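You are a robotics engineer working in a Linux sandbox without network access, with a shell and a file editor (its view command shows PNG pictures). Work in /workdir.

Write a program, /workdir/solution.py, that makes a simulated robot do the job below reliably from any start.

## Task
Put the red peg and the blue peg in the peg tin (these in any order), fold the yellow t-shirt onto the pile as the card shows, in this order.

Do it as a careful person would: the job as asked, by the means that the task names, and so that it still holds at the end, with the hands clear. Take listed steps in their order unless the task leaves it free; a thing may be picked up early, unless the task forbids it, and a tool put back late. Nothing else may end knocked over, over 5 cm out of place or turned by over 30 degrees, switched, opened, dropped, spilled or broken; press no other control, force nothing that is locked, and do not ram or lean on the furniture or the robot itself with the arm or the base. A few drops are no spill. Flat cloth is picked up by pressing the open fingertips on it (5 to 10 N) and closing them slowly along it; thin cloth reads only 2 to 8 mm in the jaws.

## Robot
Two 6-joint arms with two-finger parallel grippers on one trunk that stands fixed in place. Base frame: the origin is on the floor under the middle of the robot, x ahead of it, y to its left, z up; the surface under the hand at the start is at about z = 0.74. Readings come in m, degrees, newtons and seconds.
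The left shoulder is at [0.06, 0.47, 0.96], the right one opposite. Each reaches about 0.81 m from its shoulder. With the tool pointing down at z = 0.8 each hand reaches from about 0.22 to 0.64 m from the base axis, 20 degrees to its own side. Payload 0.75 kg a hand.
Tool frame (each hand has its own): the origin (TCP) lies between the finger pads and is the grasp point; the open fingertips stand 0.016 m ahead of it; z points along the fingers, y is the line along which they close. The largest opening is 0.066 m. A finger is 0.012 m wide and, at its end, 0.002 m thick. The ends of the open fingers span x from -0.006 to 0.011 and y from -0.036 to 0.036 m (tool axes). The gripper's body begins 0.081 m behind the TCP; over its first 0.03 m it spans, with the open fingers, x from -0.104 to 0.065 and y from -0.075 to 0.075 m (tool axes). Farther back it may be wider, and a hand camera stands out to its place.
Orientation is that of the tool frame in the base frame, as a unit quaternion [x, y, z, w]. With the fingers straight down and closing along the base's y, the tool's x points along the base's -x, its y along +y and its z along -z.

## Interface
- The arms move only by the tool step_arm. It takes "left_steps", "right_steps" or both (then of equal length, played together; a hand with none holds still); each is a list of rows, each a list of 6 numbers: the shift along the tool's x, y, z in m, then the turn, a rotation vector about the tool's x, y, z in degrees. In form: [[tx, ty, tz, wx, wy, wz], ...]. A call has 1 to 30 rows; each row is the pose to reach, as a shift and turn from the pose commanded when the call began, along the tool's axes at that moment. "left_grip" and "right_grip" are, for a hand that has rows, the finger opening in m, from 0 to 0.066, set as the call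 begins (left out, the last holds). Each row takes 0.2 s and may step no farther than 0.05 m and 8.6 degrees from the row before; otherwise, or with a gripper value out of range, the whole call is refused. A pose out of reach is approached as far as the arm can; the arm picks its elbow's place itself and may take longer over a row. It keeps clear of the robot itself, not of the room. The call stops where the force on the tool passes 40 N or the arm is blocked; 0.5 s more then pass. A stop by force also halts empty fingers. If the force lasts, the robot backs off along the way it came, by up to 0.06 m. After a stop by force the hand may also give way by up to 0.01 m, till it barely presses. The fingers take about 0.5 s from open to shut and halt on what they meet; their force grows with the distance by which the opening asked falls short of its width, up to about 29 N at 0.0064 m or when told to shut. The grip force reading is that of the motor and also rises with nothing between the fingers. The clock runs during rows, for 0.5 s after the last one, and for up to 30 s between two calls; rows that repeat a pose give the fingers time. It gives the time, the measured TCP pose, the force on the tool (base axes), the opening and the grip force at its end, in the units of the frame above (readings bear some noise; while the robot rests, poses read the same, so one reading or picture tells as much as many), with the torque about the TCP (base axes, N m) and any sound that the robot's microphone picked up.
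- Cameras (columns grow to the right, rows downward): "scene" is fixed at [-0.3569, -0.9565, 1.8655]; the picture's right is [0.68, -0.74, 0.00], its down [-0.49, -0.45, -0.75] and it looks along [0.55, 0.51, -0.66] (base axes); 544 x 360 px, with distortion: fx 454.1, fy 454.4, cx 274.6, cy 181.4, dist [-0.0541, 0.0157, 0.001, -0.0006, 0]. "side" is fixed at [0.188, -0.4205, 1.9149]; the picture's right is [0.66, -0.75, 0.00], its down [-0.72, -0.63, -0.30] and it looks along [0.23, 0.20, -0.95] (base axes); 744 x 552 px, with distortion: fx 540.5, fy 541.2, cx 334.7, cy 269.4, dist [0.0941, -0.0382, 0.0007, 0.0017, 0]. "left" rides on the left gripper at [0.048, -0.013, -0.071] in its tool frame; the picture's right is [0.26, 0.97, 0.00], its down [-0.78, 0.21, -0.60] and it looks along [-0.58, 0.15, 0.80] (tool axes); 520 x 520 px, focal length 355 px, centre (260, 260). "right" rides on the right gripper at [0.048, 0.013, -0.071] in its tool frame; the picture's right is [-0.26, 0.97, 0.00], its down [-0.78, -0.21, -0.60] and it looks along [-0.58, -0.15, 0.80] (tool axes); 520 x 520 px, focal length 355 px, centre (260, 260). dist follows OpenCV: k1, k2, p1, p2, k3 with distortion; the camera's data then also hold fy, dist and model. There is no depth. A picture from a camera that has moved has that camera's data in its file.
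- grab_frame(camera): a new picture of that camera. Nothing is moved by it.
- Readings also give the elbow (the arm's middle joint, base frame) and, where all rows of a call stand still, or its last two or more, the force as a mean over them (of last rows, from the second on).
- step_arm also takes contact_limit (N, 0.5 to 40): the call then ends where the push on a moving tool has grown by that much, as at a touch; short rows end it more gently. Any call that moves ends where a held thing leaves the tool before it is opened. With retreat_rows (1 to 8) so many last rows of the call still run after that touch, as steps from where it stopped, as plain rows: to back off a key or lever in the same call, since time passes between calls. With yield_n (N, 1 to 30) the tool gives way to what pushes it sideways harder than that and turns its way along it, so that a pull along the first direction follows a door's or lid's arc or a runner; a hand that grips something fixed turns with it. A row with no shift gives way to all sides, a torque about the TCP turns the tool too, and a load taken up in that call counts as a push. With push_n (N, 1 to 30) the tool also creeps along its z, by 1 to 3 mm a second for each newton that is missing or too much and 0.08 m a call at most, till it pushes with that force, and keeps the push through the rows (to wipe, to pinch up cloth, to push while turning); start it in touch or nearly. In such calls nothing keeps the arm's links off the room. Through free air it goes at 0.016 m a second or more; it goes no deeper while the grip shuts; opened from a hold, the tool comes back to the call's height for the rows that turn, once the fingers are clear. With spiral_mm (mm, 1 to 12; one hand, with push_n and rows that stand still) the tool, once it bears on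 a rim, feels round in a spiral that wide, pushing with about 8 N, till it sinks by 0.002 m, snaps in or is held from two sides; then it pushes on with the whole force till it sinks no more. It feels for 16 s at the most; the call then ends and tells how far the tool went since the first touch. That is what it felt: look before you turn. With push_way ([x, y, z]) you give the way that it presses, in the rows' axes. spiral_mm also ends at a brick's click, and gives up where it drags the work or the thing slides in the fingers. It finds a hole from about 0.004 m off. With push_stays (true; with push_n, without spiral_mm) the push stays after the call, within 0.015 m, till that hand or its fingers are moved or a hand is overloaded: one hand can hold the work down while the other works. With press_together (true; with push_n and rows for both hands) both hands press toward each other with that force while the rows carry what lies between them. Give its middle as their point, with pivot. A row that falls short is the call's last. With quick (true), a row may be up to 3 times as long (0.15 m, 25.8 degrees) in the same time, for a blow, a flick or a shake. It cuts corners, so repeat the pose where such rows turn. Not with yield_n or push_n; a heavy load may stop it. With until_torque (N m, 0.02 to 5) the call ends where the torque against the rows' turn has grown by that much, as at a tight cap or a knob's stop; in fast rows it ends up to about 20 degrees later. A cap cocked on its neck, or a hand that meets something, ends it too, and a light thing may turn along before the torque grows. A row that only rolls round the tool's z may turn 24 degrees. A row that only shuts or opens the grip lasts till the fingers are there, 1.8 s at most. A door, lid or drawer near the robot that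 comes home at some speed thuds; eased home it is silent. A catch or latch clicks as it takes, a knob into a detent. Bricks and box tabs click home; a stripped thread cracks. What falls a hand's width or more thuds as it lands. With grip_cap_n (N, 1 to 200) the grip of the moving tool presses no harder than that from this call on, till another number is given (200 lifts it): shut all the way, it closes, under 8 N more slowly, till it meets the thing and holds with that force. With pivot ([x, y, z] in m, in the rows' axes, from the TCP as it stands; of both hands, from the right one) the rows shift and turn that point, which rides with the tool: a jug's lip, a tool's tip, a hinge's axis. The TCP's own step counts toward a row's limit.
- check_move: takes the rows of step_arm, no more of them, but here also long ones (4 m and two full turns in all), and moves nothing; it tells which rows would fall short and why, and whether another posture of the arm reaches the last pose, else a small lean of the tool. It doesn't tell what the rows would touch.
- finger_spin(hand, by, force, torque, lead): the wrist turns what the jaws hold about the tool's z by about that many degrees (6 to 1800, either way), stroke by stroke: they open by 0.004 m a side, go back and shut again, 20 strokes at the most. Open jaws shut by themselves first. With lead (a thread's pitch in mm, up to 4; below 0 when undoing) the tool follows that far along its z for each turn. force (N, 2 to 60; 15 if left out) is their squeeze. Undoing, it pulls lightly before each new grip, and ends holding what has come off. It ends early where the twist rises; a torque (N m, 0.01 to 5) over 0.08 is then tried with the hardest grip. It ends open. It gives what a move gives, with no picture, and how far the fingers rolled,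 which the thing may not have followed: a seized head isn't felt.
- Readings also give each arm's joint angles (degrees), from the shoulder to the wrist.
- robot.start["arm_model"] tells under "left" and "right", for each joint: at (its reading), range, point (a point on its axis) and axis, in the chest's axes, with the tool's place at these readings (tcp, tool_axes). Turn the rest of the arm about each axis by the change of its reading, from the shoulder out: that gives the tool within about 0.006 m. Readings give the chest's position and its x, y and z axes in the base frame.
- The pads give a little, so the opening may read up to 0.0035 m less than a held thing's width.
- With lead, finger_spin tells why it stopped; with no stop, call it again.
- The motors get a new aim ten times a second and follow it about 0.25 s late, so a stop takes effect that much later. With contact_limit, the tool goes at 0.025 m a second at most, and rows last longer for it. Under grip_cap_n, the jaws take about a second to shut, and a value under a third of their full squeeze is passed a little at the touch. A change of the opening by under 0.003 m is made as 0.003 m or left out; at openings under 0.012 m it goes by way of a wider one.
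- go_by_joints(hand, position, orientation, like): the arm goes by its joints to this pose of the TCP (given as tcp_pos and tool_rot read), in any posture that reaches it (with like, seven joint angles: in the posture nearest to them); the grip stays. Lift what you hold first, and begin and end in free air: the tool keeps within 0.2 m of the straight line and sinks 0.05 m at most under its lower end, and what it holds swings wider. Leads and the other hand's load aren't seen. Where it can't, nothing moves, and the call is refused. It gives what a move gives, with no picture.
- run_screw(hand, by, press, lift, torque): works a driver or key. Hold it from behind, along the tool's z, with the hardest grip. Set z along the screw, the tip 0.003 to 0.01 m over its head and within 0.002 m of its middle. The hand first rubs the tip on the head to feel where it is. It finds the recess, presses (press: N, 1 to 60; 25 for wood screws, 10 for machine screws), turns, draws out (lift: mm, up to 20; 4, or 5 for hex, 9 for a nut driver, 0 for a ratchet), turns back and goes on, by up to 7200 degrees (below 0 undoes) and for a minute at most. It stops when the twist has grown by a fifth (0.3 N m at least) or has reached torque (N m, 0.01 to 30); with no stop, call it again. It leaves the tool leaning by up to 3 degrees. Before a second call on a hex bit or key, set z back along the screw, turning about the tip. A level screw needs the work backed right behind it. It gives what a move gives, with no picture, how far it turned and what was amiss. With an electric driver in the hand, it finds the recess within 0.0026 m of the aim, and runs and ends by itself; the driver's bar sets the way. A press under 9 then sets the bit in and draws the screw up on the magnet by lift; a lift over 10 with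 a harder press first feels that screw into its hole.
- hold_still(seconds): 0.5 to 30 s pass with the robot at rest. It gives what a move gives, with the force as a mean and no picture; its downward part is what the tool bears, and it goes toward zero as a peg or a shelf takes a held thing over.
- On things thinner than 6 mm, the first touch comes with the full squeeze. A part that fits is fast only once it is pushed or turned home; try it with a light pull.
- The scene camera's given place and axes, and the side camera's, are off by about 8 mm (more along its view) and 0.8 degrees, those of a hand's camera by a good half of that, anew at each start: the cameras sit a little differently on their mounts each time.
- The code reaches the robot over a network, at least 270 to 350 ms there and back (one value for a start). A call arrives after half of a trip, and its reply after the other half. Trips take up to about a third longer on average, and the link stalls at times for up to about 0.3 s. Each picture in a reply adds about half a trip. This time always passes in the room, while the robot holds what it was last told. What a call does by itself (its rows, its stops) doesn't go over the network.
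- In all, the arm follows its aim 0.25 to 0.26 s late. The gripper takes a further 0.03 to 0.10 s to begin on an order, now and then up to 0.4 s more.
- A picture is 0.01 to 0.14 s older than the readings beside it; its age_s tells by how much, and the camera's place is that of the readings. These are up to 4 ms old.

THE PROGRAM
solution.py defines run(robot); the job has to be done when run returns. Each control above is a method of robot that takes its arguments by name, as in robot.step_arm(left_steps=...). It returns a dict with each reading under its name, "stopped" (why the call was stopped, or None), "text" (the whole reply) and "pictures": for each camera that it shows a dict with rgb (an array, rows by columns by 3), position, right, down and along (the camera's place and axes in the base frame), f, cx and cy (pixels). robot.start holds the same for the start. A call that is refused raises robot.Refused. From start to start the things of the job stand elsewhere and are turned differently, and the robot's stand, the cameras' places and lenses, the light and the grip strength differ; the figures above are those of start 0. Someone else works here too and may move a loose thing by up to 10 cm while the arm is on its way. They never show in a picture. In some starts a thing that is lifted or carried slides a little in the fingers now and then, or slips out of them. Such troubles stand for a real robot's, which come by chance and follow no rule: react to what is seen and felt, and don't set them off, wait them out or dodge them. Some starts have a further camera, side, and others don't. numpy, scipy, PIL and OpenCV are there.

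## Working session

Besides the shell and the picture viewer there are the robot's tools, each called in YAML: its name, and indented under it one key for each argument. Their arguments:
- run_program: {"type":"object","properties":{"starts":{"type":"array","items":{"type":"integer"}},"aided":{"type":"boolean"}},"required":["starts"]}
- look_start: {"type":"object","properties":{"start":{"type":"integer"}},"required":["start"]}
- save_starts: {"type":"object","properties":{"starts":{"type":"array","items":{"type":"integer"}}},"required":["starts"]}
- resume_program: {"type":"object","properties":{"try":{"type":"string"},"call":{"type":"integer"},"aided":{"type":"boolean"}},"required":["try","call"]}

Start 0 reads:
time: 0.0
left_tcp_pos: [0.3314, 0.1203, 0.9835]
left_tool_rot: [0.001, 1.0, 0.007, -0.005]
left_force: [0.4, -0.2, 0.1]
left_torque: [0.01, -0.04, 0.0]
left_finger_gap: 0.066
left_gripper_force: 0.0
left_joint angles: [52.2, 18.0, 0.0, 80.5, 0.0, 82.5, 52.0]
left_elbow: [0.151, 0.3522, 1.2269]
right_tcp_pos: [0.3588, -0.2134, 1.0556]
right_tool_rot: [-0.002, 1.0, -0.005, -0.004]
right_force: [0.3, -0.5, 0.4]
right_torque: [-0.04, 0.01, -0.01]
right_finger_gap: 0.066
right_gripper_force: 0.1
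right_joint angles: [40.7, 7.2, 0.0, 81.8, -0.1, 91.8, 40.5]
right_elbow: [0.133, -0.4069, 1.2499]
chest position: [-0.0, 0.0001, 0.96]
chest axes: [[1.0, 0.0, 0.0], [0.0, 1.0, 0.0], [0.0, 0.0, 1.0]]
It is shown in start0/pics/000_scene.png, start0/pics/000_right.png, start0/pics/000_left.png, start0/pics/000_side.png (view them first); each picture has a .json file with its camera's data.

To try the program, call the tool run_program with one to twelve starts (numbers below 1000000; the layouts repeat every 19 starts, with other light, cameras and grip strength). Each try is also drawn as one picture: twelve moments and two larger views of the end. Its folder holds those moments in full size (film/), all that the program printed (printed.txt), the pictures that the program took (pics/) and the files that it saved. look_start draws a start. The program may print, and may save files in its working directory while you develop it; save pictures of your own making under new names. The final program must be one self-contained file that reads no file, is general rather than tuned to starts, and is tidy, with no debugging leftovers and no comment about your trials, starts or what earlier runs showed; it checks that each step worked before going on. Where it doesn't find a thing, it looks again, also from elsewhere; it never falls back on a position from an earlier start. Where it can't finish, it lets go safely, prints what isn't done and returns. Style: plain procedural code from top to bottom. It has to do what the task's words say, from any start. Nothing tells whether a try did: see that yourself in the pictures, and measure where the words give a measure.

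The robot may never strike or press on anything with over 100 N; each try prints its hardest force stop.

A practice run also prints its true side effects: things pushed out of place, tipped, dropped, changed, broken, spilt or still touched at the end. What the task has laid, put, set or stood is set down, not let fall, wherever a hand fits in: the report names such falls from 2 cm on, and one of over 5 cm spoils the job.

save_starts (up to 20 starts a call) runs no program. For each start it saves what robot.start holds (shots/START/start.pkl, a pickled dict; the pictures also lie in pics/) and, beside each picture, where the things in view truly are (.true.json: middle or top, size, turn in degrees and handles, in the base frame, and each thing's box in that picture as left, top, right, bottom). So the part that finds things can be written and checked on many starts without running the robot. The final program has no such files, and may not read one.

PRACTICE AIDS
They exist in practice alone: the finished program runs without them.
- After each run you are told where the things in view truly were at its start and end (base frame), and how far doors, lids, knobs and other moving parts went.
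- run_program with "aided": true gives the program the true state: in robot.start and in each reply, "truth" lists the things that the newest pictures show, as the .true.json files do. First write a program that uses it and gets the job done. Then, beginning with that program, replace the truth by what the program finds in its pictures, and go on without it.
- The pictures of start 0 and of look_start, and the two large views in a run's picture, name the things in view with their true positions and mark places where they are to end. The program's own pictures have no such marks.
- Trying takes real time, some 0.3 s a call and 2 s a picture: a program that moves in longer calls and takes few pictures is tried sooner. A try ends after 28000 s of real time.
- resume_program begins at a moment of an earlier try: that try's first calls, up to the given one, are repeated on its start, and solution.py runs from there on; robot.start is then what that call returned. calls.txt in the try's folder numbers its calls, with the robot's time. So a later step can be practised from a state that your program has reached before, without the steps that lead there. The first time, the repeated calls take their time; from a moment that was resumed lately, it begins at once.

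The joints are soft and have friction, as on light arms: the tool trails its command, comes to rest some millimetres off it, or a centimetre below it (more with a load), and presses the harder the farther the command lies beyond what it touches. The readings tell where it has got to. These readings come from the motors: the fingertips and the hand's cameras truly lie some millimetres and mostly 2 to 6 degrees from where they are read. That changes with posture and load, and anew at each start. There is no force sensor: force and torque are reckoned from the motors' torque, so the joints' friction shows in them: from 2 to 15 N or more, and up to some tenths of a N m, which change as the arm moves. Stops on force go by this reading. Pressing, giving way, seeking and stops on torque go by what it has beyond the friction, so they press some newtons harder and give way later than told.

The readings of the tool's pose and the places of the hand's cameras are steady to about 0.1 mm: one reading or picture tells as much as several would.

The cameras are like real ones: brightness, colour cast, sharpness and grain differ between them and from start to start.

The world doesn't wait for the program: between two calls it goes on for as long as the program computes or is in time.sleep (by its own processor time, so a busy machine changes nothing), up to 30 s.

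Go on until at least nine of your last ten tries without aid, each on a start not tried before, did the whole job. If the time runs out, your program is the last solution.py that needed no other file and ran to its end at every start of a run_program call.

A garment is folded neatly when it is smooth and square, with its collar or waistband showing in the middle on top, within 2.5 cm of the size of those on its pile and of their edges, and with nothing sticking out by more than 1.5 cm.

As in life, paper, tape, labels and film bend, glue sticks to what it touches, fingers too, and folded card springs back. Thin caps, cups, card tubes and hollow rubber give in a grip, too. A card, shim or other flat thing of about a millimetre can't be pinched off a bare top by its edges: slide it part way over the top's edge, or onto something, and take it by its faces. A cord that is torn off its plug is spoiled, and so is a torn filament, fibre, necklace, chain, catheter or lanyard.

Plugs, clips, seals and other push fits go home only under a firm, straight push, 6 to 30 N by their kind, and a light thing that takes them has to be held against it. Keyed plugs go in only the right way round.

```bash
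cd /workdir; ls -laR . | head -60; for f in start0/pics/*.json; do echo $f; cat $f; echo; done; nproc; free -g; python3 -c "import cv2, scipy, numpy; print(cv2.__version__, scipy.__version__, numpy.__version__)"; pip list 2>/dev/null
```

```text
.:
total 16
drwxr-xr-x  4 agent agent 4096 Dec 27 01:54 .
drwxr-xr-x 22 root  root  4096 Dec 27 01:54 ..
drwxr-xr-x  2 agent agent 4096 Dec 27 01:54 pics
drwxr-xr-x  3 agent agent 4096 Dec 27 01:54 start0

./pics:
total 8
drwxr-xr-x 2 agent agent 4096 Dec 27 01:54 .
drwxr-xr-x 4 agent agent 4096 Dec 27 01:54 ..

./start0:
total 12
drwxr-xr-x 3 agent agent 4096 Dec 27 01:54 .
drwxr-xr-x 4 agent agent 4096 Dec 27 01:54 ..
drwxr-xr-x 2 agent agent 4096 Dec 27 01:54 pics

./start0/pics:
total 1572
drwxr-xr-x 2 agent agent   4096 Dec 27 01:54 .
drwxr-xr-x 3 agent agent   4096 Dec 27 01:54 ..
-rw-r--r-- 1 agent agent    197 Jan  1  1970 000_left.json
-rw-r--r-- 1 agent agent 346054 Jan  1  1970 000_left.png
-rw-r--r-- 1 agent agent    200 Jan  1  1970 000_right.json
-rw-r--r-- 1 agent agent 348614 Jan  1  1970 000_right.png
-rw-r--r-- 1 agent agent    277 Jan  1  1970 000_scene.json
-rw-r--r-- 1 agent agent 285396 Jan  1  1970 000_scene.png
-rw-r--r-- 1 agent agent    274 Jan  1  1970 000_side.json
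-rw-r--r-- 1 agent agent 597860 Jan  1  1970 000_side.png
start0/pics/000_left.json
{"position": [0.2832, 0.1074, 1.0547], "right": [-0.2533, 0.9672, 0.0153], "down": [0.7815, 0.1953, 0.5925], "along": [0.5701, 0.1621, -0.8054], "f": 354.9, "cx": 260.0, "cy": 260.0, "age_s": 0.05}
start0/pics/000_right.json
{"position": [0.3113, -0.2004, 1.1269], "right": [0.2531, 0.9673, -0.0114], "down": [0.7809, -0.1973, 0.5927], "along": [0.5711, -0.159, -0.8053], "f": 354.9, "cx": 260.0, "cy": 260.0, "age_s": 0.042}
start0/pics/000_scene.json
{"position": [-0.3569, -0.9565, 1.8655], "right": [0.6762, -0.7367, 0.0], "down": [-0.488, -0.4479, -0.7492], "along": [0.5519, 0.5066, -0.6624], "f": 454.1, "cx": 274.6, "cy": 181.4, "fy": 454.4, "dist": [-0.0541, 0.0157, 0.001, -0.0006, 0], "model": "radial", "age_s": 0.048}
start0/pics/000_side.json
{"position": [0.188, -0.4205, 1.9149], "right": [0.6604, -0.7509, 0.0], "down": [-0.7161, -0.6297, -0.301], "along": [0.2261, 0.1988, -0.9536], "f": 540.5, "cx": 334.7, "cy": 269.4, "fy": 541.2, "dist": [0.0941, -0.0382, 0.0007, 0.0017, 0], "model": "radial", "age_s": 0.11}
2
               total        used        free      shared  buff/cache   available
Mem:               3           0           3           0           0           3
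Swap:              0           0           0
4.12.0 1.16.1 2.3.5
```

View /workdir/start0/pics/000_scene.png

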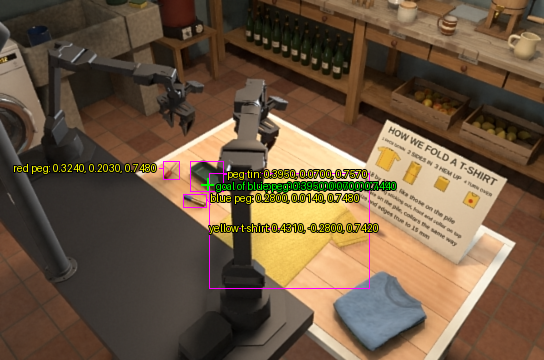

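View /workdir/start0/pics/000_side.png

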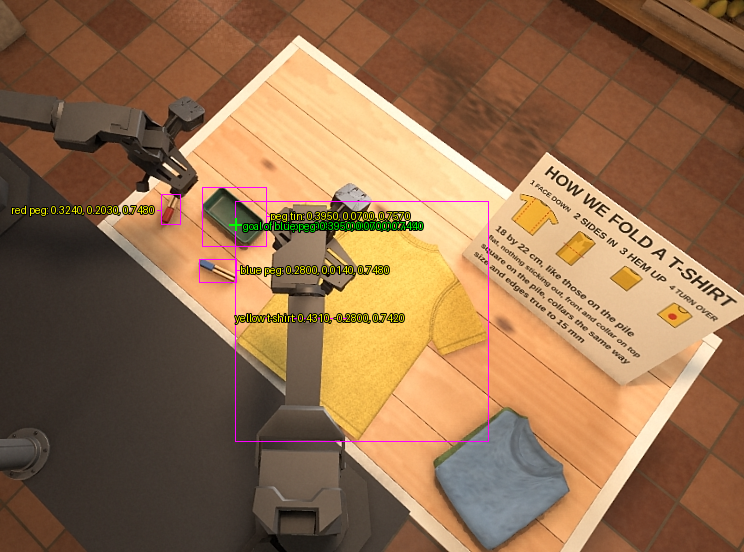

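View /workdir/start0/pics/000_left.png

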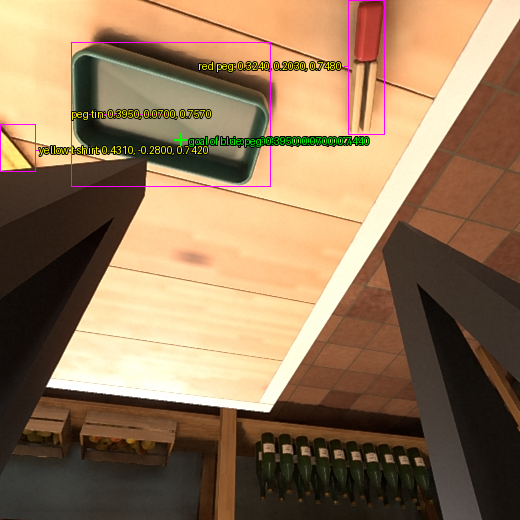

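View /workdir/start0/pics/000_right.png

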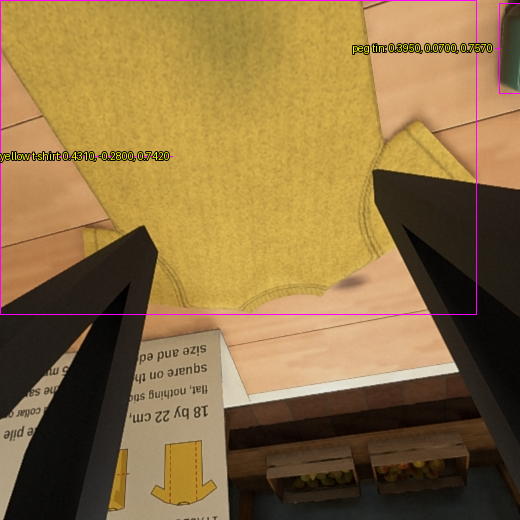

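save_starts:
  starts: [0,1,2,3,4,5,6,7,8,9,10,11,12,13,14,15,16,17,18]

```text
shots/0: start.pkl, pics/000_scene.true.json, pics/000_right.true.json, pics/000_left.true.json, pics/000_side.true.json
shots/1: start.pkl, pics/000_scene.true.json, pics/000_right.true.json, pics/000_left.true.json, pics/000_side.true.json
shots/2: start.pkl, pics/000_scene.true.json, pics/000_right.true.json, pics/000_left.true.json, pics/000_side.true.json
shots/3: start.pkl, pics/000_scene.true.json, pics/000_right.true.json, pics/000_left.true.json, pics/000_side.true.json
shots/4: start.pkl, pics/000_scene.true.json, pics/000_right.true.json, pics/000_left.true.json, pics/000_side.true.json
shots/5: start.pkl, pics/000_scene.true.json, pics/000_right.true.json, pics/000_left.true.json, pics/000_side.true.json
shots/6: start.pkl, pics/000_scene.true.json, pics/000_right.true.json, pics/000_left.true.json, pics/000_side.true.json
shots/7: start.pkl, pics/000_scene.true.json, pics/000_right.true.json, pics/000_left.true.json, pics/000_side.true.json
shots/8: start.pkl, pics/000_scene.true.json, pics/000_right.true.json, pics/000_left.true.json, pics/000_side.true.json
shots/9: start.pkl, pics/000_scene.true.json, pics/000_right.true.json, pics/000_left.true.json, pics/000_side.true.json
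shots/10: start.pkl, pics/000_scene.true.json, pics/000_right.true.json, pics/000_left.true.json, pics/000_side.true.json
shots/11: start.pkl, pics/000_scene.true.json, pics/000_right.true.json, pics/000_left.true.json, pics/000_side.true.json
shots/12: start.pkl, pics/000_scene.true.json, pics/000_right.true.json, pics/000_left.true.json, pics/000_side.true.json
shots/13: start.pkl, pics/000_scene.true.json, pics/000_right.true.json, pics/000_left.true.json, pics/000_side.true.json
shots/14: start.pkl, pics/000_scene.true.json, pics/000_right.true.json, pics/000_left.true.json, pics/000_side.true.json
shots/15: start.pkl, pics/000_scene.true.json, pics/000_right.true.json, pics/000_left.true.json, pics/000_side.true.json
shots/16: start.pkl, pics/000_scene.true.json, pics/000_right.true.json, pics/000_left.true.json, pics/000_side.true.json
shots/17: start.pkl, pics/000_scene.true.json, pics/000_right.true.json, pics/000_left.true.json, pics/000_side.true.json
shots/18: start.pkl, pics/000_scene.true.json, pics/000_right.true.json, pics/000_left.true.json, pics/000_side.true.json
```

```bash
cd /workdir; ls shots/0 shots/0/pics; cat shots/0/pics/000_side.true.json; echo; python3 -c "
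import pickle,pprint
d=pickle.load(open('shots/0/start.pkl','rb'))
for k,v in d.items():
    if k=='pictures':
        for c,p in v.items(): print(c,{a:(b if a!='rgb' else b.shape) for a,b in p.items()})
    else: print(k,':',v)
"
```

```text
shots/0:
pics
start.pkl

shots/0/pics:
000_left.json
000_left.png
000_left.true.json
000_right.json
000_right.png
000_right.true.json
000_scene.json
000_scene.png
000_scene.true.json
000_side.json
000_side.png
000_side.true.json
{"time_s": 0.0, "things": [{"name": "red peg", "centre": [0.324, 0.203, 0.748], "size": [0.09, 0.016, 0.016], "yaw": -159.0, "tilt": 0, "foot_top_z": [0.74, 0.756], "box": [161, 194, 180, 224]}, {"name": "wash tin", "top": [0.395, 0.07, 0.744], "size": [0.134, 0.064], "yaw": -90.0}, {"name": "blue peg", "centre": [0.28, 0.014, 0.748], "size": [0.09, 0.016, 0.016], "yaw": 105.0, "tilt": 0, "foot_top_z": [0.74, 0.756], "box": [199, 259, 236, 282]}, {"name": "yellow t-shirt", "centre": [0.431, -0.28, 0.742], "corners": [[0.191, -0.126, 0.742], [0.209, -0.458, 0.742], [0.559, -0.526, 0.743], [0.533, -0.022, 0.743]], "top_z": 0.748, "own_corners": [[0.209, -0.458, 0.742], [0.191, -0.126, 0.742], [0.533, -0.022, 0.743], [0.559, -0.526, 0.743]], "lies_open": 1.0, "neck": [0.634, -0.269, 0.742], "box": [235, 201, 488, 441]}, {"name": "peg tin", "centre": [0.395, 0.07, 0.757], "size": [0.14, 0.07, 0.035], "yaw": -90.0, "tilt": 0, "foot_top_z": [0.74, 0.775], "box": [202, 187, 266, 246]}]}
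stopped : None
text : time: 0.0
left_tcp_pos: [0.3314, 0.1203, 0.9835]
left_tool_rot: [0.001, 1.0, 0.007, -0.005]
left_force: [0.4, -0.2, 0.1]
left_torque: [0.01, -0.04, 0.0]
left_finger_gap: 0.066
left_gripper_force: 0.0
left_joint angles: [52.2, 18.0, 0.0, 80.5, 0.0, 82.5, 52.0]
left_elbow: [0.151, 0.3522, 1.2269]
right_tcp_pos: [0.3588, -0.2134, 1.0556]
right_tool_rot: [-0.002, 1.0, -0.005, -0.004]
right_force: [0.3, -0.5, 0.4]
right_torque: [-0.04, 0.01, -0.01]
right_finger_gap: 0.066
right_gripper_force: 0.1
right_joint angles: [40.7, 7.2, 0.0, 81.8, -0.1, 91.8, 40.5]
right_elbow: [0.133, -0.4069, 1.2499]
chest position: [-0.0, 0.0001, 0.96]
chest axes: [[1.0, 0.0, 0.0], [0.0, 1.0, 0.0], [0.0, 0.0, 1.0]]
time : 0.0
left_tcp_pos : [0.3314, 0.1203, 0.9835]
left_tool_rot : [0.001, 1.0, 0.007, -0.005]
left_force : [0.4, -0.2, 0.1]
left_torque : [0.01, -0.04, 0.0]
left_finger_gap : 0.066
left_gripper_force : 0.0
left_joint angles : [52.2, 18.0, 0.0, 80.5, 0.0, 82.5, 52.0]
left_elbow : [0.151, 0.3522, 1.2269]
right_tcp_pos : [0.3588, -0.2134, 1.0556]
right_tool_rot : [-0.002, 1.0, -0.005, -0.004]
right_force : [0.3, -0.5, 0.4]
right_torque : [-0.04, 0.01, -0.01]
right_finger_gap : 0.066
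right_gripper_force : 0.1
right_joint angles : [40.7, 7.2, 0.0, 81.8, -0.1, 91.8, 40.5]
right_elbow : [0.133, -0.4069, 1.2499]
chest position : [-0.0, 0.0001, 0.96]
chest axes : [[1.0, 0.0, 0.0], [0.0, 1.0, 0.0], [0.0, 0.0, 1.0]]
scene {'position': array([-0.3569, -0.9565,  1.8655]), 'right': array([ 0.6762, -0.7367,  0.    ]), 'down': array([-0.488 , -0.4479, -0.7492]), 'along': array([ 0.5519,  0.5066, -0.6624]), 'f': 454.1, 'cx': 274.6, 'cy': 181.4, 'fy': 454.4, 'dist': array([-0.0541,  0.0157,  0.001 , -0.0006,  0.    ]), 'model': 'radial', 'age_s': 0.048, 'rgb': (360, 544, 3)}
right {'position': array([ 0.3113, -0.2004,  1.1269]), 'right': array([ 0.2531,  0.9673, -0.0114]), 'down': array([ 0.7809, -0.1973,  0.5927]), 'along': array([ 0.5711, -0.159 , -0.8053]), 'f': 354.9, 'cx': 260.0, 'cy': 260.0, 'age_s': 0.042, 'rgb': (520, 520, 3)}
left {'position': array([0.2832, 0.1074, 1.0547]), 'right': array([-0.2533,  0.9672,  0.0153]), 'down': array([0.7815, 0.1953, 0.5925]), 'along': array([ 0.5701,  0.1621, -0.8054]), 'f': 354.9, 'cx': 260.0, 'cy': 260.0, 'age_s': 0.05, 'rgb': (520, 520, 3)}
side {'position': array([ 0.188 , -0.4205,  1.9149]), 'right': array([ 0.6604, -0.7509,  0.    ]), 'down': array([-0.7161, -0.6297, -0.301 ]), 'along': array([ 0.2261,  0.1988, -0.9536]), 'f': 540.5, 'cx': 334.7, 'cy': 269.4, 'fy': 541.2, 'dist': array([ 0.0941, -0.0382,  0.0007,  0.0017,  0.    ]), 'model': 'radial', 'age_s': 0.11, 'rgb': (552, 744, 3)}
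arm_model : {'left': {'at': [52.18, 17.95, 0.0, 80.47, 0.0, 82.54, 51.99], 'range': [[-175.0, 175.0], [-104.0, 70.0], [0.0, 0.0], [2.0, 178.0], [-175.0, 175.0], [-105.0, 126.0], [-175.0, 175.0]], 'point': [[0.06, 0.47, -0.048], [0.06, 0.47, 0.0], [0.06, 0.47, 0.0], [0.1514, 0.3522, 0.267], [0.2728, 0.1959, 0.2378], [0.3334, 0.1178, 0.2231], [0.3324, 0.1192, 0.1184]], 'axis': [[0.0, 0.0, -1.0], [0.7899, 0.6132, 0.0], [0.0, 0.0, 0.0], [0.7899, 0.6132, 0.0], [-0.6066, 0.7814, 0.1464], [0.7899, 0.6132, 0.0001], [0.0102, -0.0133, 0.9999]], 'slides': [False, False, False, False, False, False, False], 'tcp': [0.3315, 0.1204, 0.0234], 'tool_axes': [[-1.0, 0.0024, 0.0095], [0.0025, 0.9999, 0.0133], [-0.0094, 0.0133, -0.9999]]}, 'right': {'at': [40.7, 7.18, 0.0, 81.79, -0.1, 91.8, 40.47], 'range': [[-175.0, 175.0], [-104.0, 70.0], [0.0, 0.0], [2.0, 178.0], [-175.0, 175.0], [-105.0, 126.0], [-175.0, 175.0]], 'point': [[0.06, -0.47, -0.0481], [0.06, -0.47, 0.0], [0.06, -0.47, 0.0], [0.1332, -0.407, 0.2902], [0.2848, -0.2766, 0.2938], [0.3606, -0.2114, 0.2956], [0.3597, -0.2125, 0.1908]], 'axis': [[0.0, 0.0, 1.0], [-0.6521, 0.7581, 0.0], [0.0, 0.0, 0.0], [-0.6521, 0.7581, 0.0], [0.758, 0.652, 0.0179], [-0.6521, 0.7581, -0.0017], [-0.0092, -0.0101, -0.9999]], 'slides': [False, False, False, False, False, False, False], 'tcp': [0.3589, -0.2134, 0.0958], 'tool_axes': [[-1.0, -0.0032, 0.0084], [-0.0032, 0.9999, -0.0101], [-0.0084, -0.0101, -0.9999]]}}
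```

```bash
cd /workdir; mkdir -p v; python3 -c "
from PIL import Image
im=Image.open('shots/0/pics/000_side.png'); print(im.size)
im.crop((440,130,744,400)).resize((1216,1080),Image.LANCZOS).rotate(35,expand=False,resample=Image.BICUBIC).save('v/card.png')
import numpy as np
ims=[Image.open(f'shots/{i}/pics/000_scene.png') for i in range(19)]
print([i.size for i in ims])
W=Image.new('RGB',(544*3,400*4))
for k in range(12): W.paste(ims[k],((k%3)*544,(k//3)*400))
W.save('v/scenes_a.png')
W=Image.new('RGB',(544*3,400*3))
for k in range(7): W.paste(ims[12+k],((k%3)*544,(k//3)*400))
W.save('v/scenes_b.png')
"
```

```text
(744, 552)
[(544, 360), (544, 360), (544, 360), (544, 360), (544, 360), (544, 360), (544, 360), (544, 360), (544, 360), (544, 360), (544, 360), (544, 360), (544, 360), (544, 360), (544, 360), (544, 360), (544, 360), (544, 360), (544, 360)]
```

View /workdir/v/card.png

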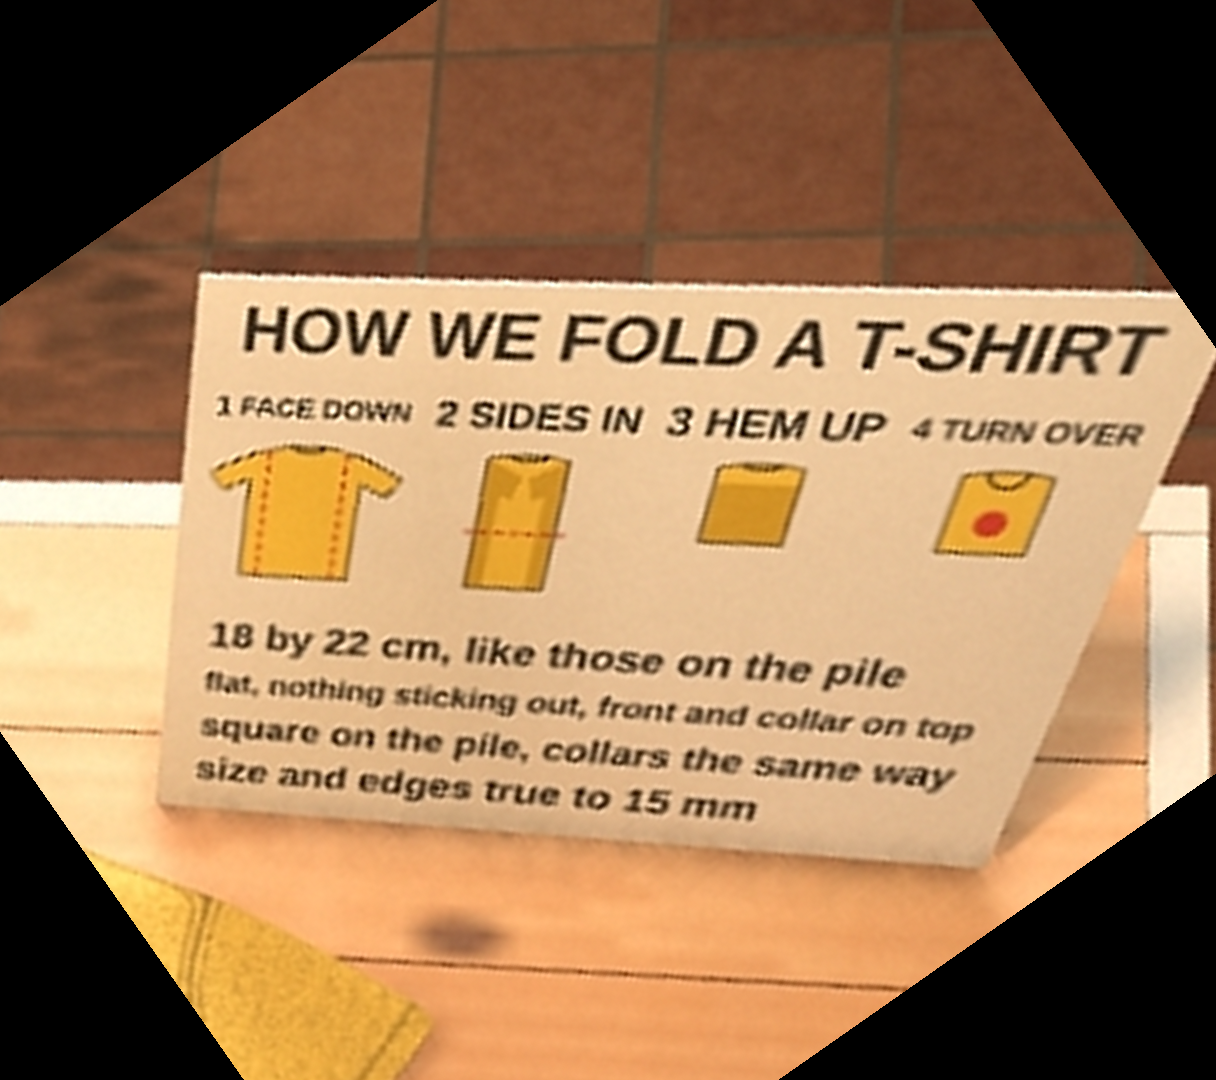

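View /workdir/v/scenes_a.png

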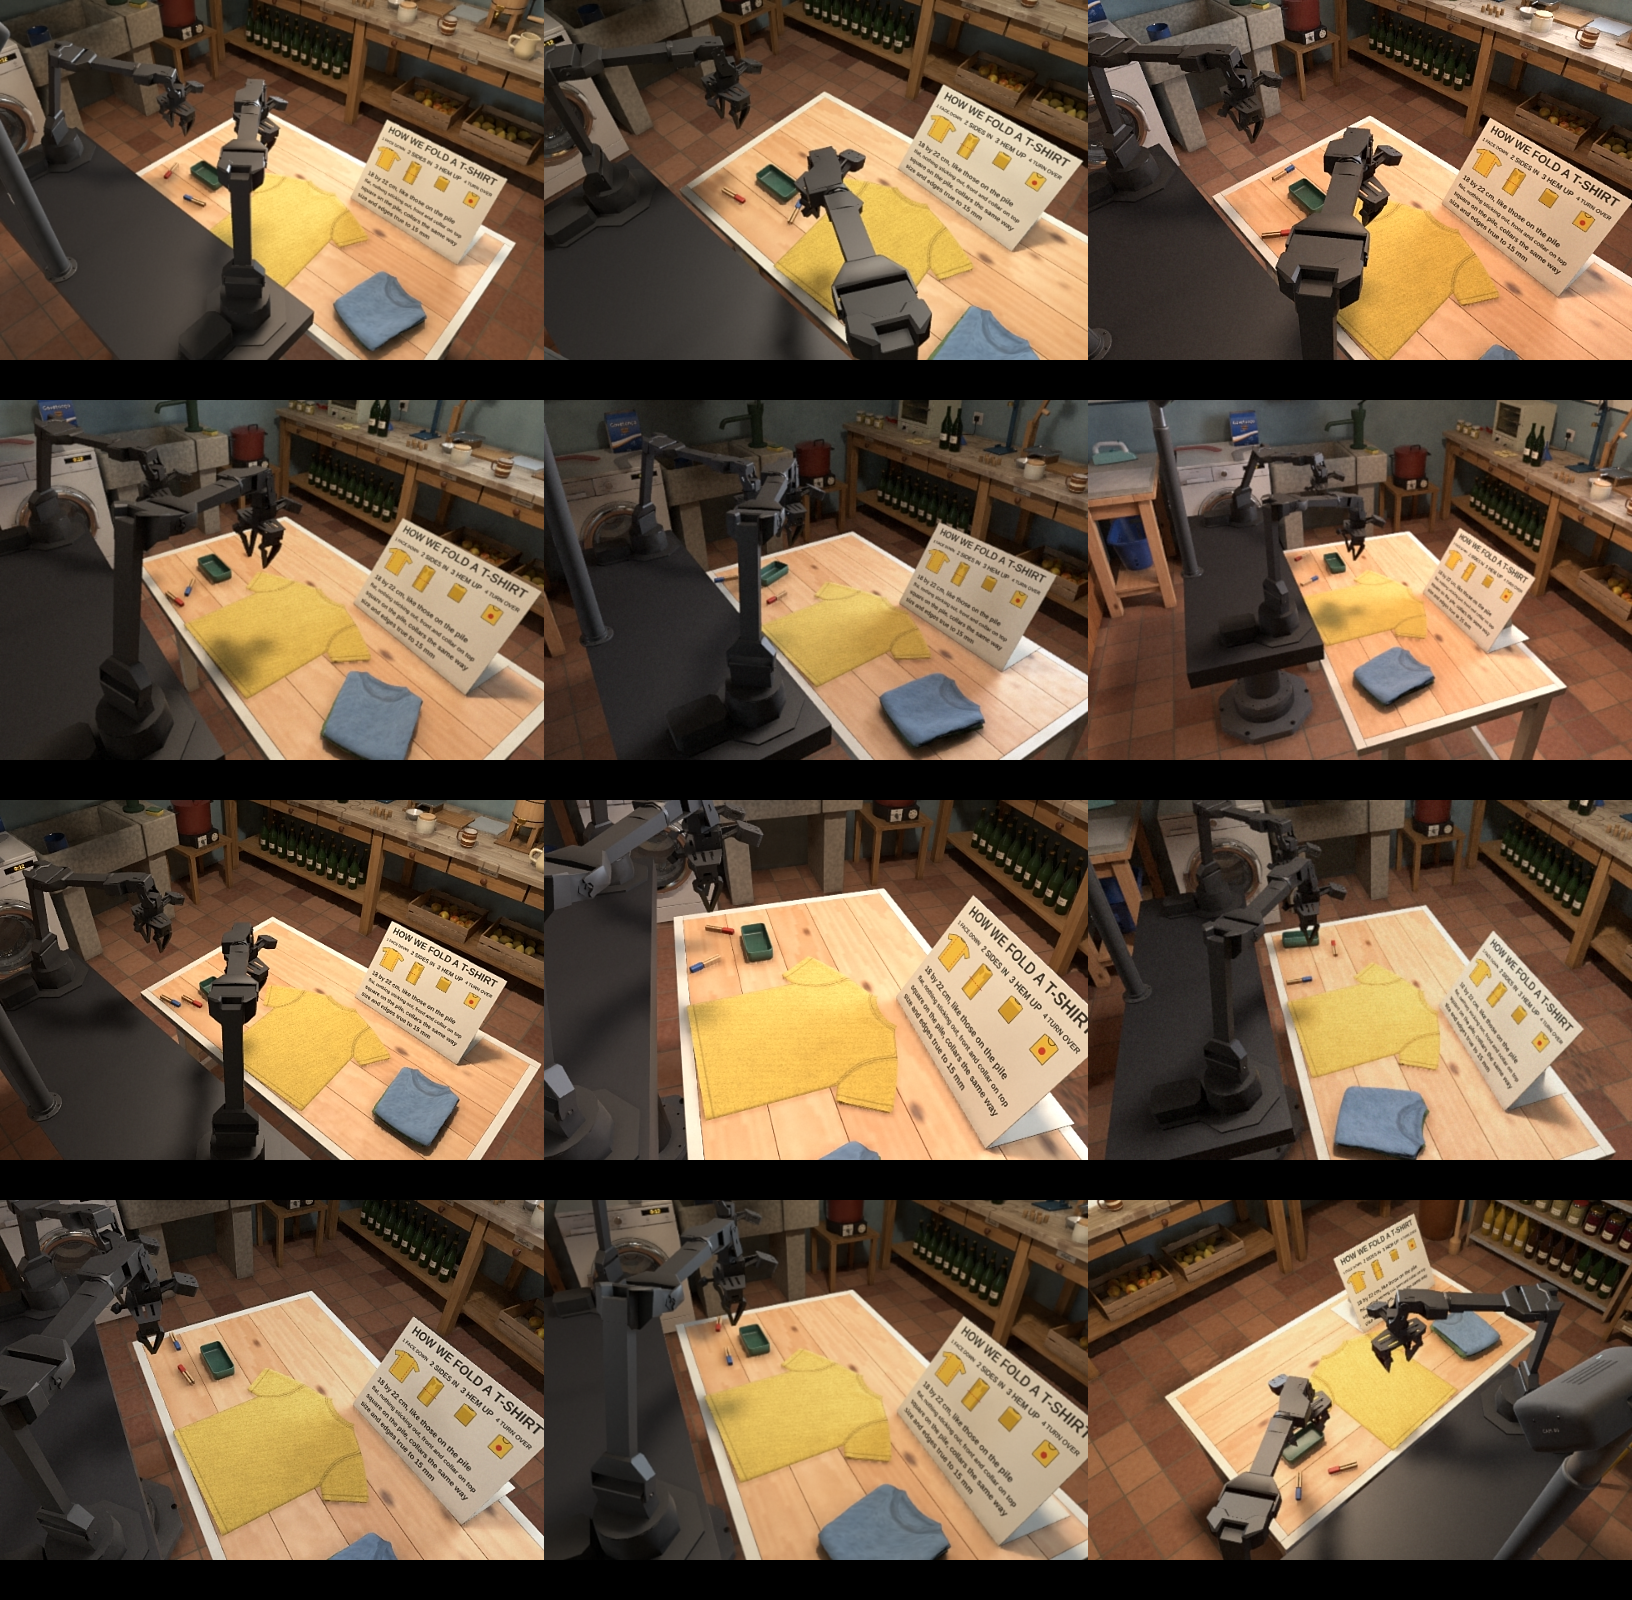

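View /workdir/v/scenes_b.png

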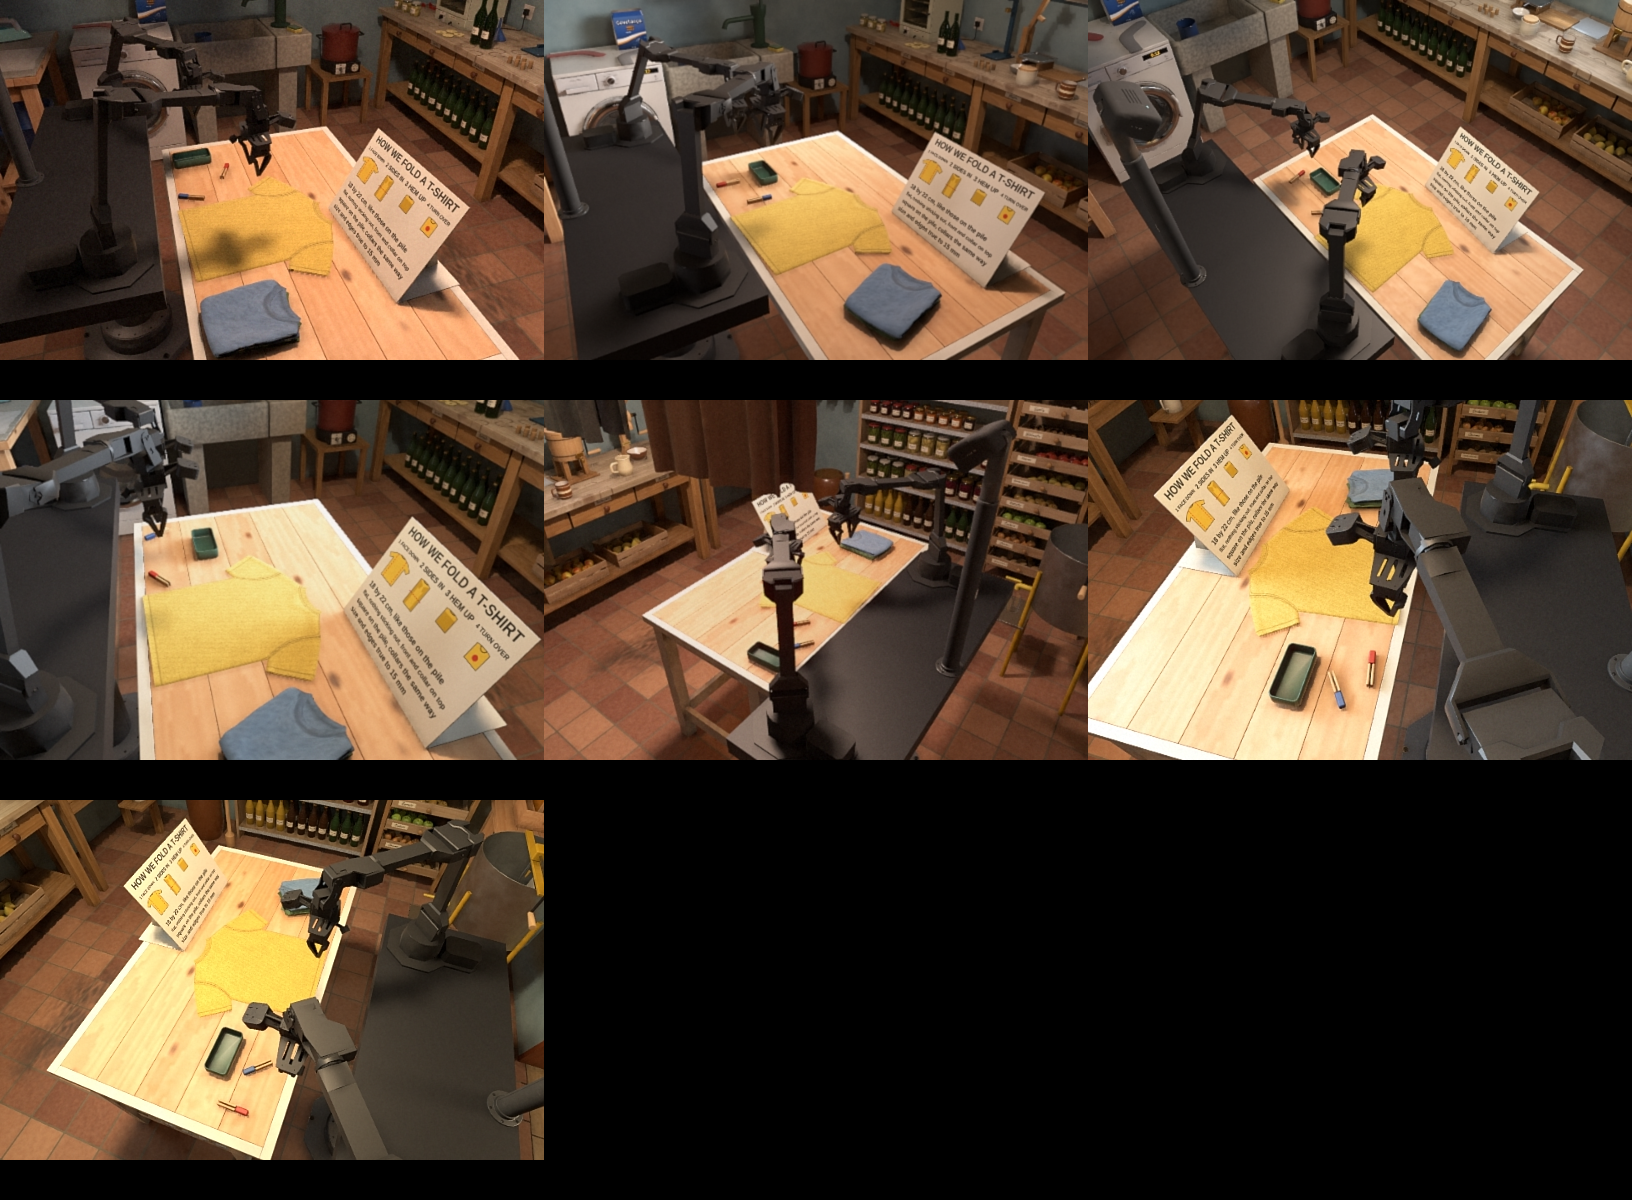

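```bash
cd /workdir; python3 -c "
import json,glob,pickle
import numpy as np
for i in range(19):
    T={}
    for f in glob.glob(f'shots/{i}/pics/*.true.json'):
        for t in json.load(open(f))['things']: T[t['name']]=t
    d=pickle.load(open(f'shots/{i}/start.pkl','rb'))
    print(i,list(T.keys()) if i==0 else len(T))
    s=T['yellow t-shirt']
    print('   shirt',s['centre'],s['own_corners'],s['neck'],s['top_z'])
    print('  ',*[(n,T[n]['centre'],T[n]['yaw']) for n in ['red peg','blue peg','peg tin'] if n in T])
    print('   L',d['left_tcp_pos'],'R',d['right_tcp_pos'],'chest',d['chest position'], 'scene',d['pictures']['scene']['position'],d['pictures']['scene']['f'],'side',d['pictures']['side']['position'],d['pictures']['side']['f'],d['pictures']['side']['rgb'].shape, d['pictures']['left']['f'],d['pictures']['left']['rgb'].shape)
"; python3 -c "
from PIL import Image
ims=[Image.open(f'/workdir/shots/{i}/pics/000_side.png') for i in range(19)]
W=Image.new('RGB',(496*4,368*3))
for k in range(12): W.paste(ims[k].resize((496,368),Image.LANCZOS),((k%4)*496,(k//4)*368))
W.save('/workdir/v/sides_a.png')
"
```

```text
0 ['red peg', 'wash tin', 'blue peg', 'yellow t-shirt', 'peg tin']
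   shirt [0.431, -0.28, 0.742] [[0.209, -0.458, 0.742], [0.191, -0.126, 0.742], [0.533, -0.022, 0.743], [0.559, -0.526, 0.743]] [0.634, -0.269, 0.742] 0.748
   ('red peg', [0.324, 0.203, 0.748], -159.0) ('blue peg', [0.28, 0.014, 0.748], 105.0) ('peg tin', [0.395, 0.07, 0.757], -90.0)
   L [0.3314, 0.1203, 0.9835] R [0.3588, -0.2134, 1.0556] chest [-0.0, 0.0001, 0.96] scene [-0.3569 -0.9565  1.8655] 454.1 side [ 0.188  -0.4205  1.9149] 540.5 (552, 744, 3) 354.9 (520, 520, 3)
1 5
   shirt [0.481, -0.13, 0.742] [[0.259, -0.308, 0.742], [0.241, 0.024, 0.742], [0.583, 0.128, 0.743], [0.609, -0.376, 0.743]] [0.684, -0.119, 0.742] 0.748
   ('red peg', [0.322, 0.293, 0.748], -81.0) ('blue peg', [0.41, 0.106, 0.748], 21.0) ('peg tin', [0.445, 0.22, 0.757], -90.0)
   L [0.3777, 0.2918, 1.0245] R [0.3371, -0.0986, 0.9731] chest [-0.0, 0.0, 0.9602] scene [-0.0098 -0.3918  1.6572] 374.9 side [0.1614 0.1951 1.7873] 443.3 (552, 744, 3) 354.9 (520, 520, 3)
2 5
   shirt [0.481, -0.23, 0.742] [[0.259, -0.408, 0.742], [0.241, -0.076, 0.742], [0.583, 0.028, 0.743], [0.609, -0.476, 0.743]] [0.684, -0.219, 0.742] 0.748
   ('red peg', [0.291, 0.068, 0.748], -33.0) ('blue peg', [0.454, 0.281, 0.748], 5.0) ('peg tin', [0.445, 0.12, 0.757], -90.0)
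   L [0.3136, 0.1628, 1.0556] R [0.3688, -0.195, 0.998] chest [-0.0, -0.0001, 0.9601] scene [-0.0119 -0.6343  1.6427] 392.8 side [0.2142 0.1749 1.8387] 504.0 (552, 744, 3) 354.9 (520, 520, 3)
3 5
   shirt [0.531, -0.28, 0.742] [[0.309, -0.458, 0.742], [0.291, -0.126, 0.742], [0.633, -0.022, 0.743], [0.659, -0.526, 0.743]] [0.734, -0.269, 0.742] 0.748
   ('red peg', [0.315, -0.003, 0.748], -79.0) ('blue peg', [0.382, 0.029, 0.748], -129.0) ('peg tin', [0.495, 0.07, 0.757], -90.0)
   L [0.3401, 0.0924, 0.9844] R [0.4506, -0.2867, 1.0079] chest [-0.0001, 0.0003, 0.96] scene [ 0.0337 -0.9696  1.5072] 383.5 side [ 0.5512 -0.4007  1.8898] 402.2 (552, 744, 3) 354.9 (520, 520, 3)
4 5
   shirt [0.481, -0.23, 0.742] [[0.259, -0.408, 0.742], [0.241, -0.076, 0.742], [0.583, 0.028, 0.743], [0.609, -0.476, 0.743]] [0.684, -0.219, 0.742] 0.748
   ('red peg', [0.369, 0.033, 0.748], -163.0) ('blue peg', [0.268, 0.247, 0.748], 170.0) ('peg tin', [0.418, 0.176, 0.757], -157.0)
   L [0.3341, 0.113, 0.9882] R [0.3229, -0.1433, 1.0616] chest [0.0001, -0.0002, 0.9599] scene [-0.1998 -1.1677  1.6092] 454.1 side [ 0.0079 -0.5128  2.17  ] 743.5 (552, 744, 3) 354.9 (520, 520, 3)
5 5
   shirt [0.431, -0.33, 0.742] [[0.209, -0.508, 0.742], [0.191, -0.176, 0.742], [0.533, -0.072, 0.743], [0.559, -0.576, 0.743]] [0.634, -0.319, 0.742] 0.748
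   ('red peg', [0.276, 0.146, 0.748], -151.0) ('blue peg', [0.255, -0.077, 0.748], 26.0) ('peg tin', [0.395, 0.02, 0.757], -90.0)
   L [0.3474, 0.0616, 1.0314] R [0.3723, -0.3071, 0.9822] chest [0.0002, -0.0, 0.9598] scene [-0.09   -1.7106  1.7662] 454.1 side [-0.028  -0.3231  1.8389] 623.9 (552, 744, 3) 354.9 (520, 520, 3)
6 5
   shirt [0.531, -0.28, 0.742] [[0.309, -0.458, 0.742], [0.291, -0.126, 0.742], [0.633, -0.022, 0.743], [0.659, -0.526, 0.743]] [0.734, -0.269, 0.742] 0.748
   ('red peg', [0.369, 0.117, 0.748], -80.0) ('blue peg', [0.317, 0.175, 0.748], -79.0) ('peg tin', [0.455, 0.08, 0.757], 83.0)
   L [0.2689, 0.1072, 1.0653] R [0.3837, -0.1622, 0.9835] chest [0.0002, 0.0, 0.96] scene [-0.2546 -0.8926  1.8669] 454.1 side [ 0.1517 -0.5147  2.2082] 738.2 (552, 744, 3) 354.9 (520, 520, 3)
7 5
   shirt [0.481, -0.229, 0.742] [[0.259, -0.408, 0.742], [0.241, -0.075, 0.742], [0.583, 0.029, 0.743], [0.609, -0.476, 0.743]] [0.684, -0.219, 0.742] 0.748
   ('red peg', [0.352, 0.227, 0.748], -32.0) ('blue peg', [0.298, 0.072, 0.748], -154.0) ('peg tin', [0.445, 0.12, 0.757], -90.0)
   L [0.335, 0.1106, 1.0114] R [0.3335, -0.1143, 1.0465] chest [0.0001, -0.0, 0.9598] scene [ 0.3324 -0.9384  1.4864] 454.1 side [ 0.1273 -0.2262  1.8595] 608.8 (552, 744, 3) 354.9 (520, 520, 3)
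8 5
   shirt [0.481, -0.23, 0.742] [[0.259, -0.408, 0.742], [0.241, -0.076, 0.742], [0.583, 0.028, 0.743], [0.609, -0.476, 0.743]] [0.684, -0.219, 0.742] 0.748
   ('red peg', [0.464, 0.157, 0.748], 82.0) ('blue peg', [0.302, 0.011, 0.748], -4.0) ('peg tin', [0.352, 0.241, 0.757], -9.0)
   L [0.3221, 0.1457, 1.0369] R [0.3264, -0.1337, 1.044] chest [-0.0001, -0.0001, 0.9601] scene [ 0.1772 -1.1929  1.7719] 454.1 side [ 0.2343 -0.1929  1.9129] 597.7 (552, 744, 3) 354.9 (520, 520, 3)
9 5
   shirt [0.531, -0.33, 0.742] [[0.309, -0.508, 0.742], [0.291, -0.176, 0.742], [0.633, -0.072, 0.743], [0.659, -0.576, 0.743]] [0.734, -0.319, 0.742] 0.748
   ('red peg', [0.388, 0.013, 0.748], 99.0) ('blue peg', [0.402, 0.18, 0.748], -90.0) ('peg tin', [0.495, 0.02, 0.757], -90.0)
   L [0.285, 0.0453, 1.0546] R [0.3062, -0.1767, 1.0713] chest [-0.0001, -0.0001, 0.9599] scene [ 0.2491 -0.8873  1.647 ] 404.1 side [ 0.5971 -0.2824  1.9205] 541.2 (552, 744, 3) 354.9 (520, 520, 3)
10 5
   shirt [0.481, -0.18, 0.742] [[0.259, -0.358, 0.742], [0.241, -0.026, 0.742], [0.583, 0.078, 0.743], [0.609, -0.426, 0.743]] [0.684, -0.169, 0.742] 0.748
   ('red peg', [0.363, 0.332, 0.748], -107.0) ('blue peg', [0.348, 0.129, 0.748], -96.0) ('peg tin', [0.445, 0.17, 0.757], -90.0)
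   L [0.4106, 0.2671, 1.005] R [0.3421, -0.0852, 1.0141] chest [0.0, -0.0002, 0.9599] scene [ 0.185  -0.9638  1.514 ] 420.9 side [-0.0253 -0.1427  2.2446] 790.2 (552, 744, 3) 354.9 (520, 520, 3)
11 5
   shirt [0.481, -0.28, 0.742] [[0.259, -0.458, 0.742], [0.241, -0.126, 0.742], [0.583, -0.022, 0.743], [0.609, -0.526, 0.743]] [0.684, -0.269, 0.742] 0.748
   ('red peg', [0.3, 0.028, 0.748], 65.0) ('blue peg', [0.343, 0.161, 0.748], 141.0) ('peg tin', [0.445, 0.07, 0.757], -90.0)
   L [0.3328, 0.1171, 0.9914] R [0.3029, -0.182, 1.0717] chest [0.0001, -0.0, 0.96] scene [-0.2143  0.4097  1.9579] 448.5 side [ 0.4537 -0.4076  1.9331] 445.9 (552, 744, 3) 354.9 (520, 520, 3)
12 8
   shirt [0.481, -0.33, 0.742] [[0.259, -0.508, 0.742], [0.241, -0.176, 0.742], [0.583, -0.072, 0.743], [0.609, -0.576, 0.743]] [0.684, -0.319, 0.742] 0.748
   ('red peg', [0.431, 0.008, 0.748], 67.0) ('blue peg', [0.294, -0.12, 0.748], 157.0) ('peg tin', [0.326, 0.114, 0.757], -177.0)
   L [0.3466, 0.0597, 0.9747] R [0.4623, -0.3669, 0.9891] chest [-0.0001, -0.0002, 0.96] scene [ 0.2401 -1.3775  1.6287] 454.1 side [ 0.0483 -0.2197  1.8441] 660.6 (552, 744, 3) 354.9 (520, 520, 3)
13 5
   shirt [0.481, -0.28, 0.742] [[0.259, -0.458, 0.742], [0.241, -0.126, 0.742], [0.583, -0.022, 0.743], [0.609, -0.526, 0.743]] [0.684, -0.269, 0.742] 0.748
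   ('red peg', [0.308, 0.075, 0.748], 177.0) ('blue peg', [0.368, -0.081, 0.748], -5.0) ('peg tin', [0.445, 0.07, 0.757], -90.0)
   L [0.3456, 0.0694, 0.9694] R [0.3575, -0.2151, 1.0478] chest [-0.0, -0.0, 0.96] scene [-0.097  -1.3438  1.603 ] 454.1 side [ 0.0606 -0.5411  2.2009] 774.5 (552, 744, 3) 354.9 (520, 520, 3)
14 5
   shirt [0.481, -0.23, 0.742] [[0.259, -0.408, 0.742], [0.241, -0.076, 0.742], [0.583, 0.028, 0.743], [0.609, -0.476, 0.743]] [0.684, -0.219, 0.742] 0.748
   ('red peg', [0.376, 0.231, 0.748], 10.0) ('blue peg', [0.341, 0.0, 0.748], -35.0) ('peg tin', [0.445, 0.12, 0.757], -90.0)
   L [0.3919, 0.1419, 0.9678] R [0.3682, -0.1956, 0.9879] chest [-0.0002, 0.0001, 0.96] scene [-0.2877 -1.      2.1858] 454.1 side [ 0.2872 -0.1861  1.8518] 558.8 (552, 744, 3) 354.9 (520, 520, 3)
15 5
   shirt [0.481, -0.18, 0.742] [[0.259, -0.358, 0.742], [0.241, -0.026, 0.742], [0.583, 0.078, 0.743], [0.609, -0.426, 0.743]] [0.684, -0.169, 0.742] 0.748
   ('red peg', [0.292, 0.034, 0.748], 126.0) ('blue peg', [0.298, 0.289, 0.748], -153.0) ('peg tin', [0.445, 0.17, 0.757], -90.0)
   L [0.3272, 0.1313, 0.9864] R [0.3291, -0.126, 1.0128] chest [-0.0, 0.0, 0.96] scene [ 0.3537 -0.9841  1.5027] 421.4 side [0.2252 0.2278 1.8669] 435.1 (552, 744, 3) 354.9 (520, 520, 3)
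16 5
   shirt [0.481, -0.229, 0.742] [[0.259, -0.408, 0.742], [0.241, -0.075, 0.742], [0.583, 0.029, 0.743], [0.609, -0.476, 0.743]] [0.684, -0.219, 0.742] 0.748
   ('red peg', [0.377, 0.029, 0.748], 54.0) ('blue peg', [0.294, 0.116, 0.748], 57.0) ('peg tin', [0.346, 0.244, 0.757], -176.0)
   L [0.3257, 0.136, 1.0453] R [0.3107, -0.168, 1.0595] chest [-0.0001, 0.0, 0.9601] scene [-0.4637  1.0627  1.8664] 454.1 side [ 0.0596 -0.4275  2.2409] 751.7 (552, 744, 3) 354.9 (520, 520, 3)
17 5
   shirt [0.531, -0.23, 0.742] [[0.309, -0.408, 0.742], [0.291, -0.076, 0.742], [0.633, 0.028, 0.743], [0.659, -0.476, 0.743]] [0.734, -0.219, 0.742] 0.748
   ('red peg', [0.328, 0.06, 0.748], -82.0) ('blue peg', [0.392, 0.129, 0.748], 123.0) ('peg tin', [0.495, 0.12, 0.757], -90.0)
   L [0.2776, 0.0792, 1.0562] R [0.3076, -0.1741, 1.0717] chest [-0.0, 0.0, 0.96] scene [0.2322 0.4917 1.5753] 392.5 side [ 0.1143 -0.2343  2.168 ] 790.2 (552, 744, 3) 354.9 (520, 520, 3)
18 5
   shirt [0.581, -0.279, 0.742] [[0.359, -0.458, 0.742], [0.341, -0.125, 0.742], [0.683, -0.021, 0.743], [0.709, -0.525, 0.743]] [0.784, -0.269, 0.742] 0.748
   ('red peg', [0.46, 0.207, 0.748], 180.0) ('blue peg', [0.437, 0.078, 0.748], 42.0) ('peg tin', [0.545, 0.07, 0.757], -90.0)
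   L [0.3347, 0.1117, 1.0048] R [0.3643, -0.2041, 1.0225] chest [0.0, -0.0, 0.9598] scene [0.2979 0.3841 1.6819] 328.2 side [ 0.3709 -0.282   1.8834] 553.2 (552, 744, 3) 354.9 (520, 520, 3)
```

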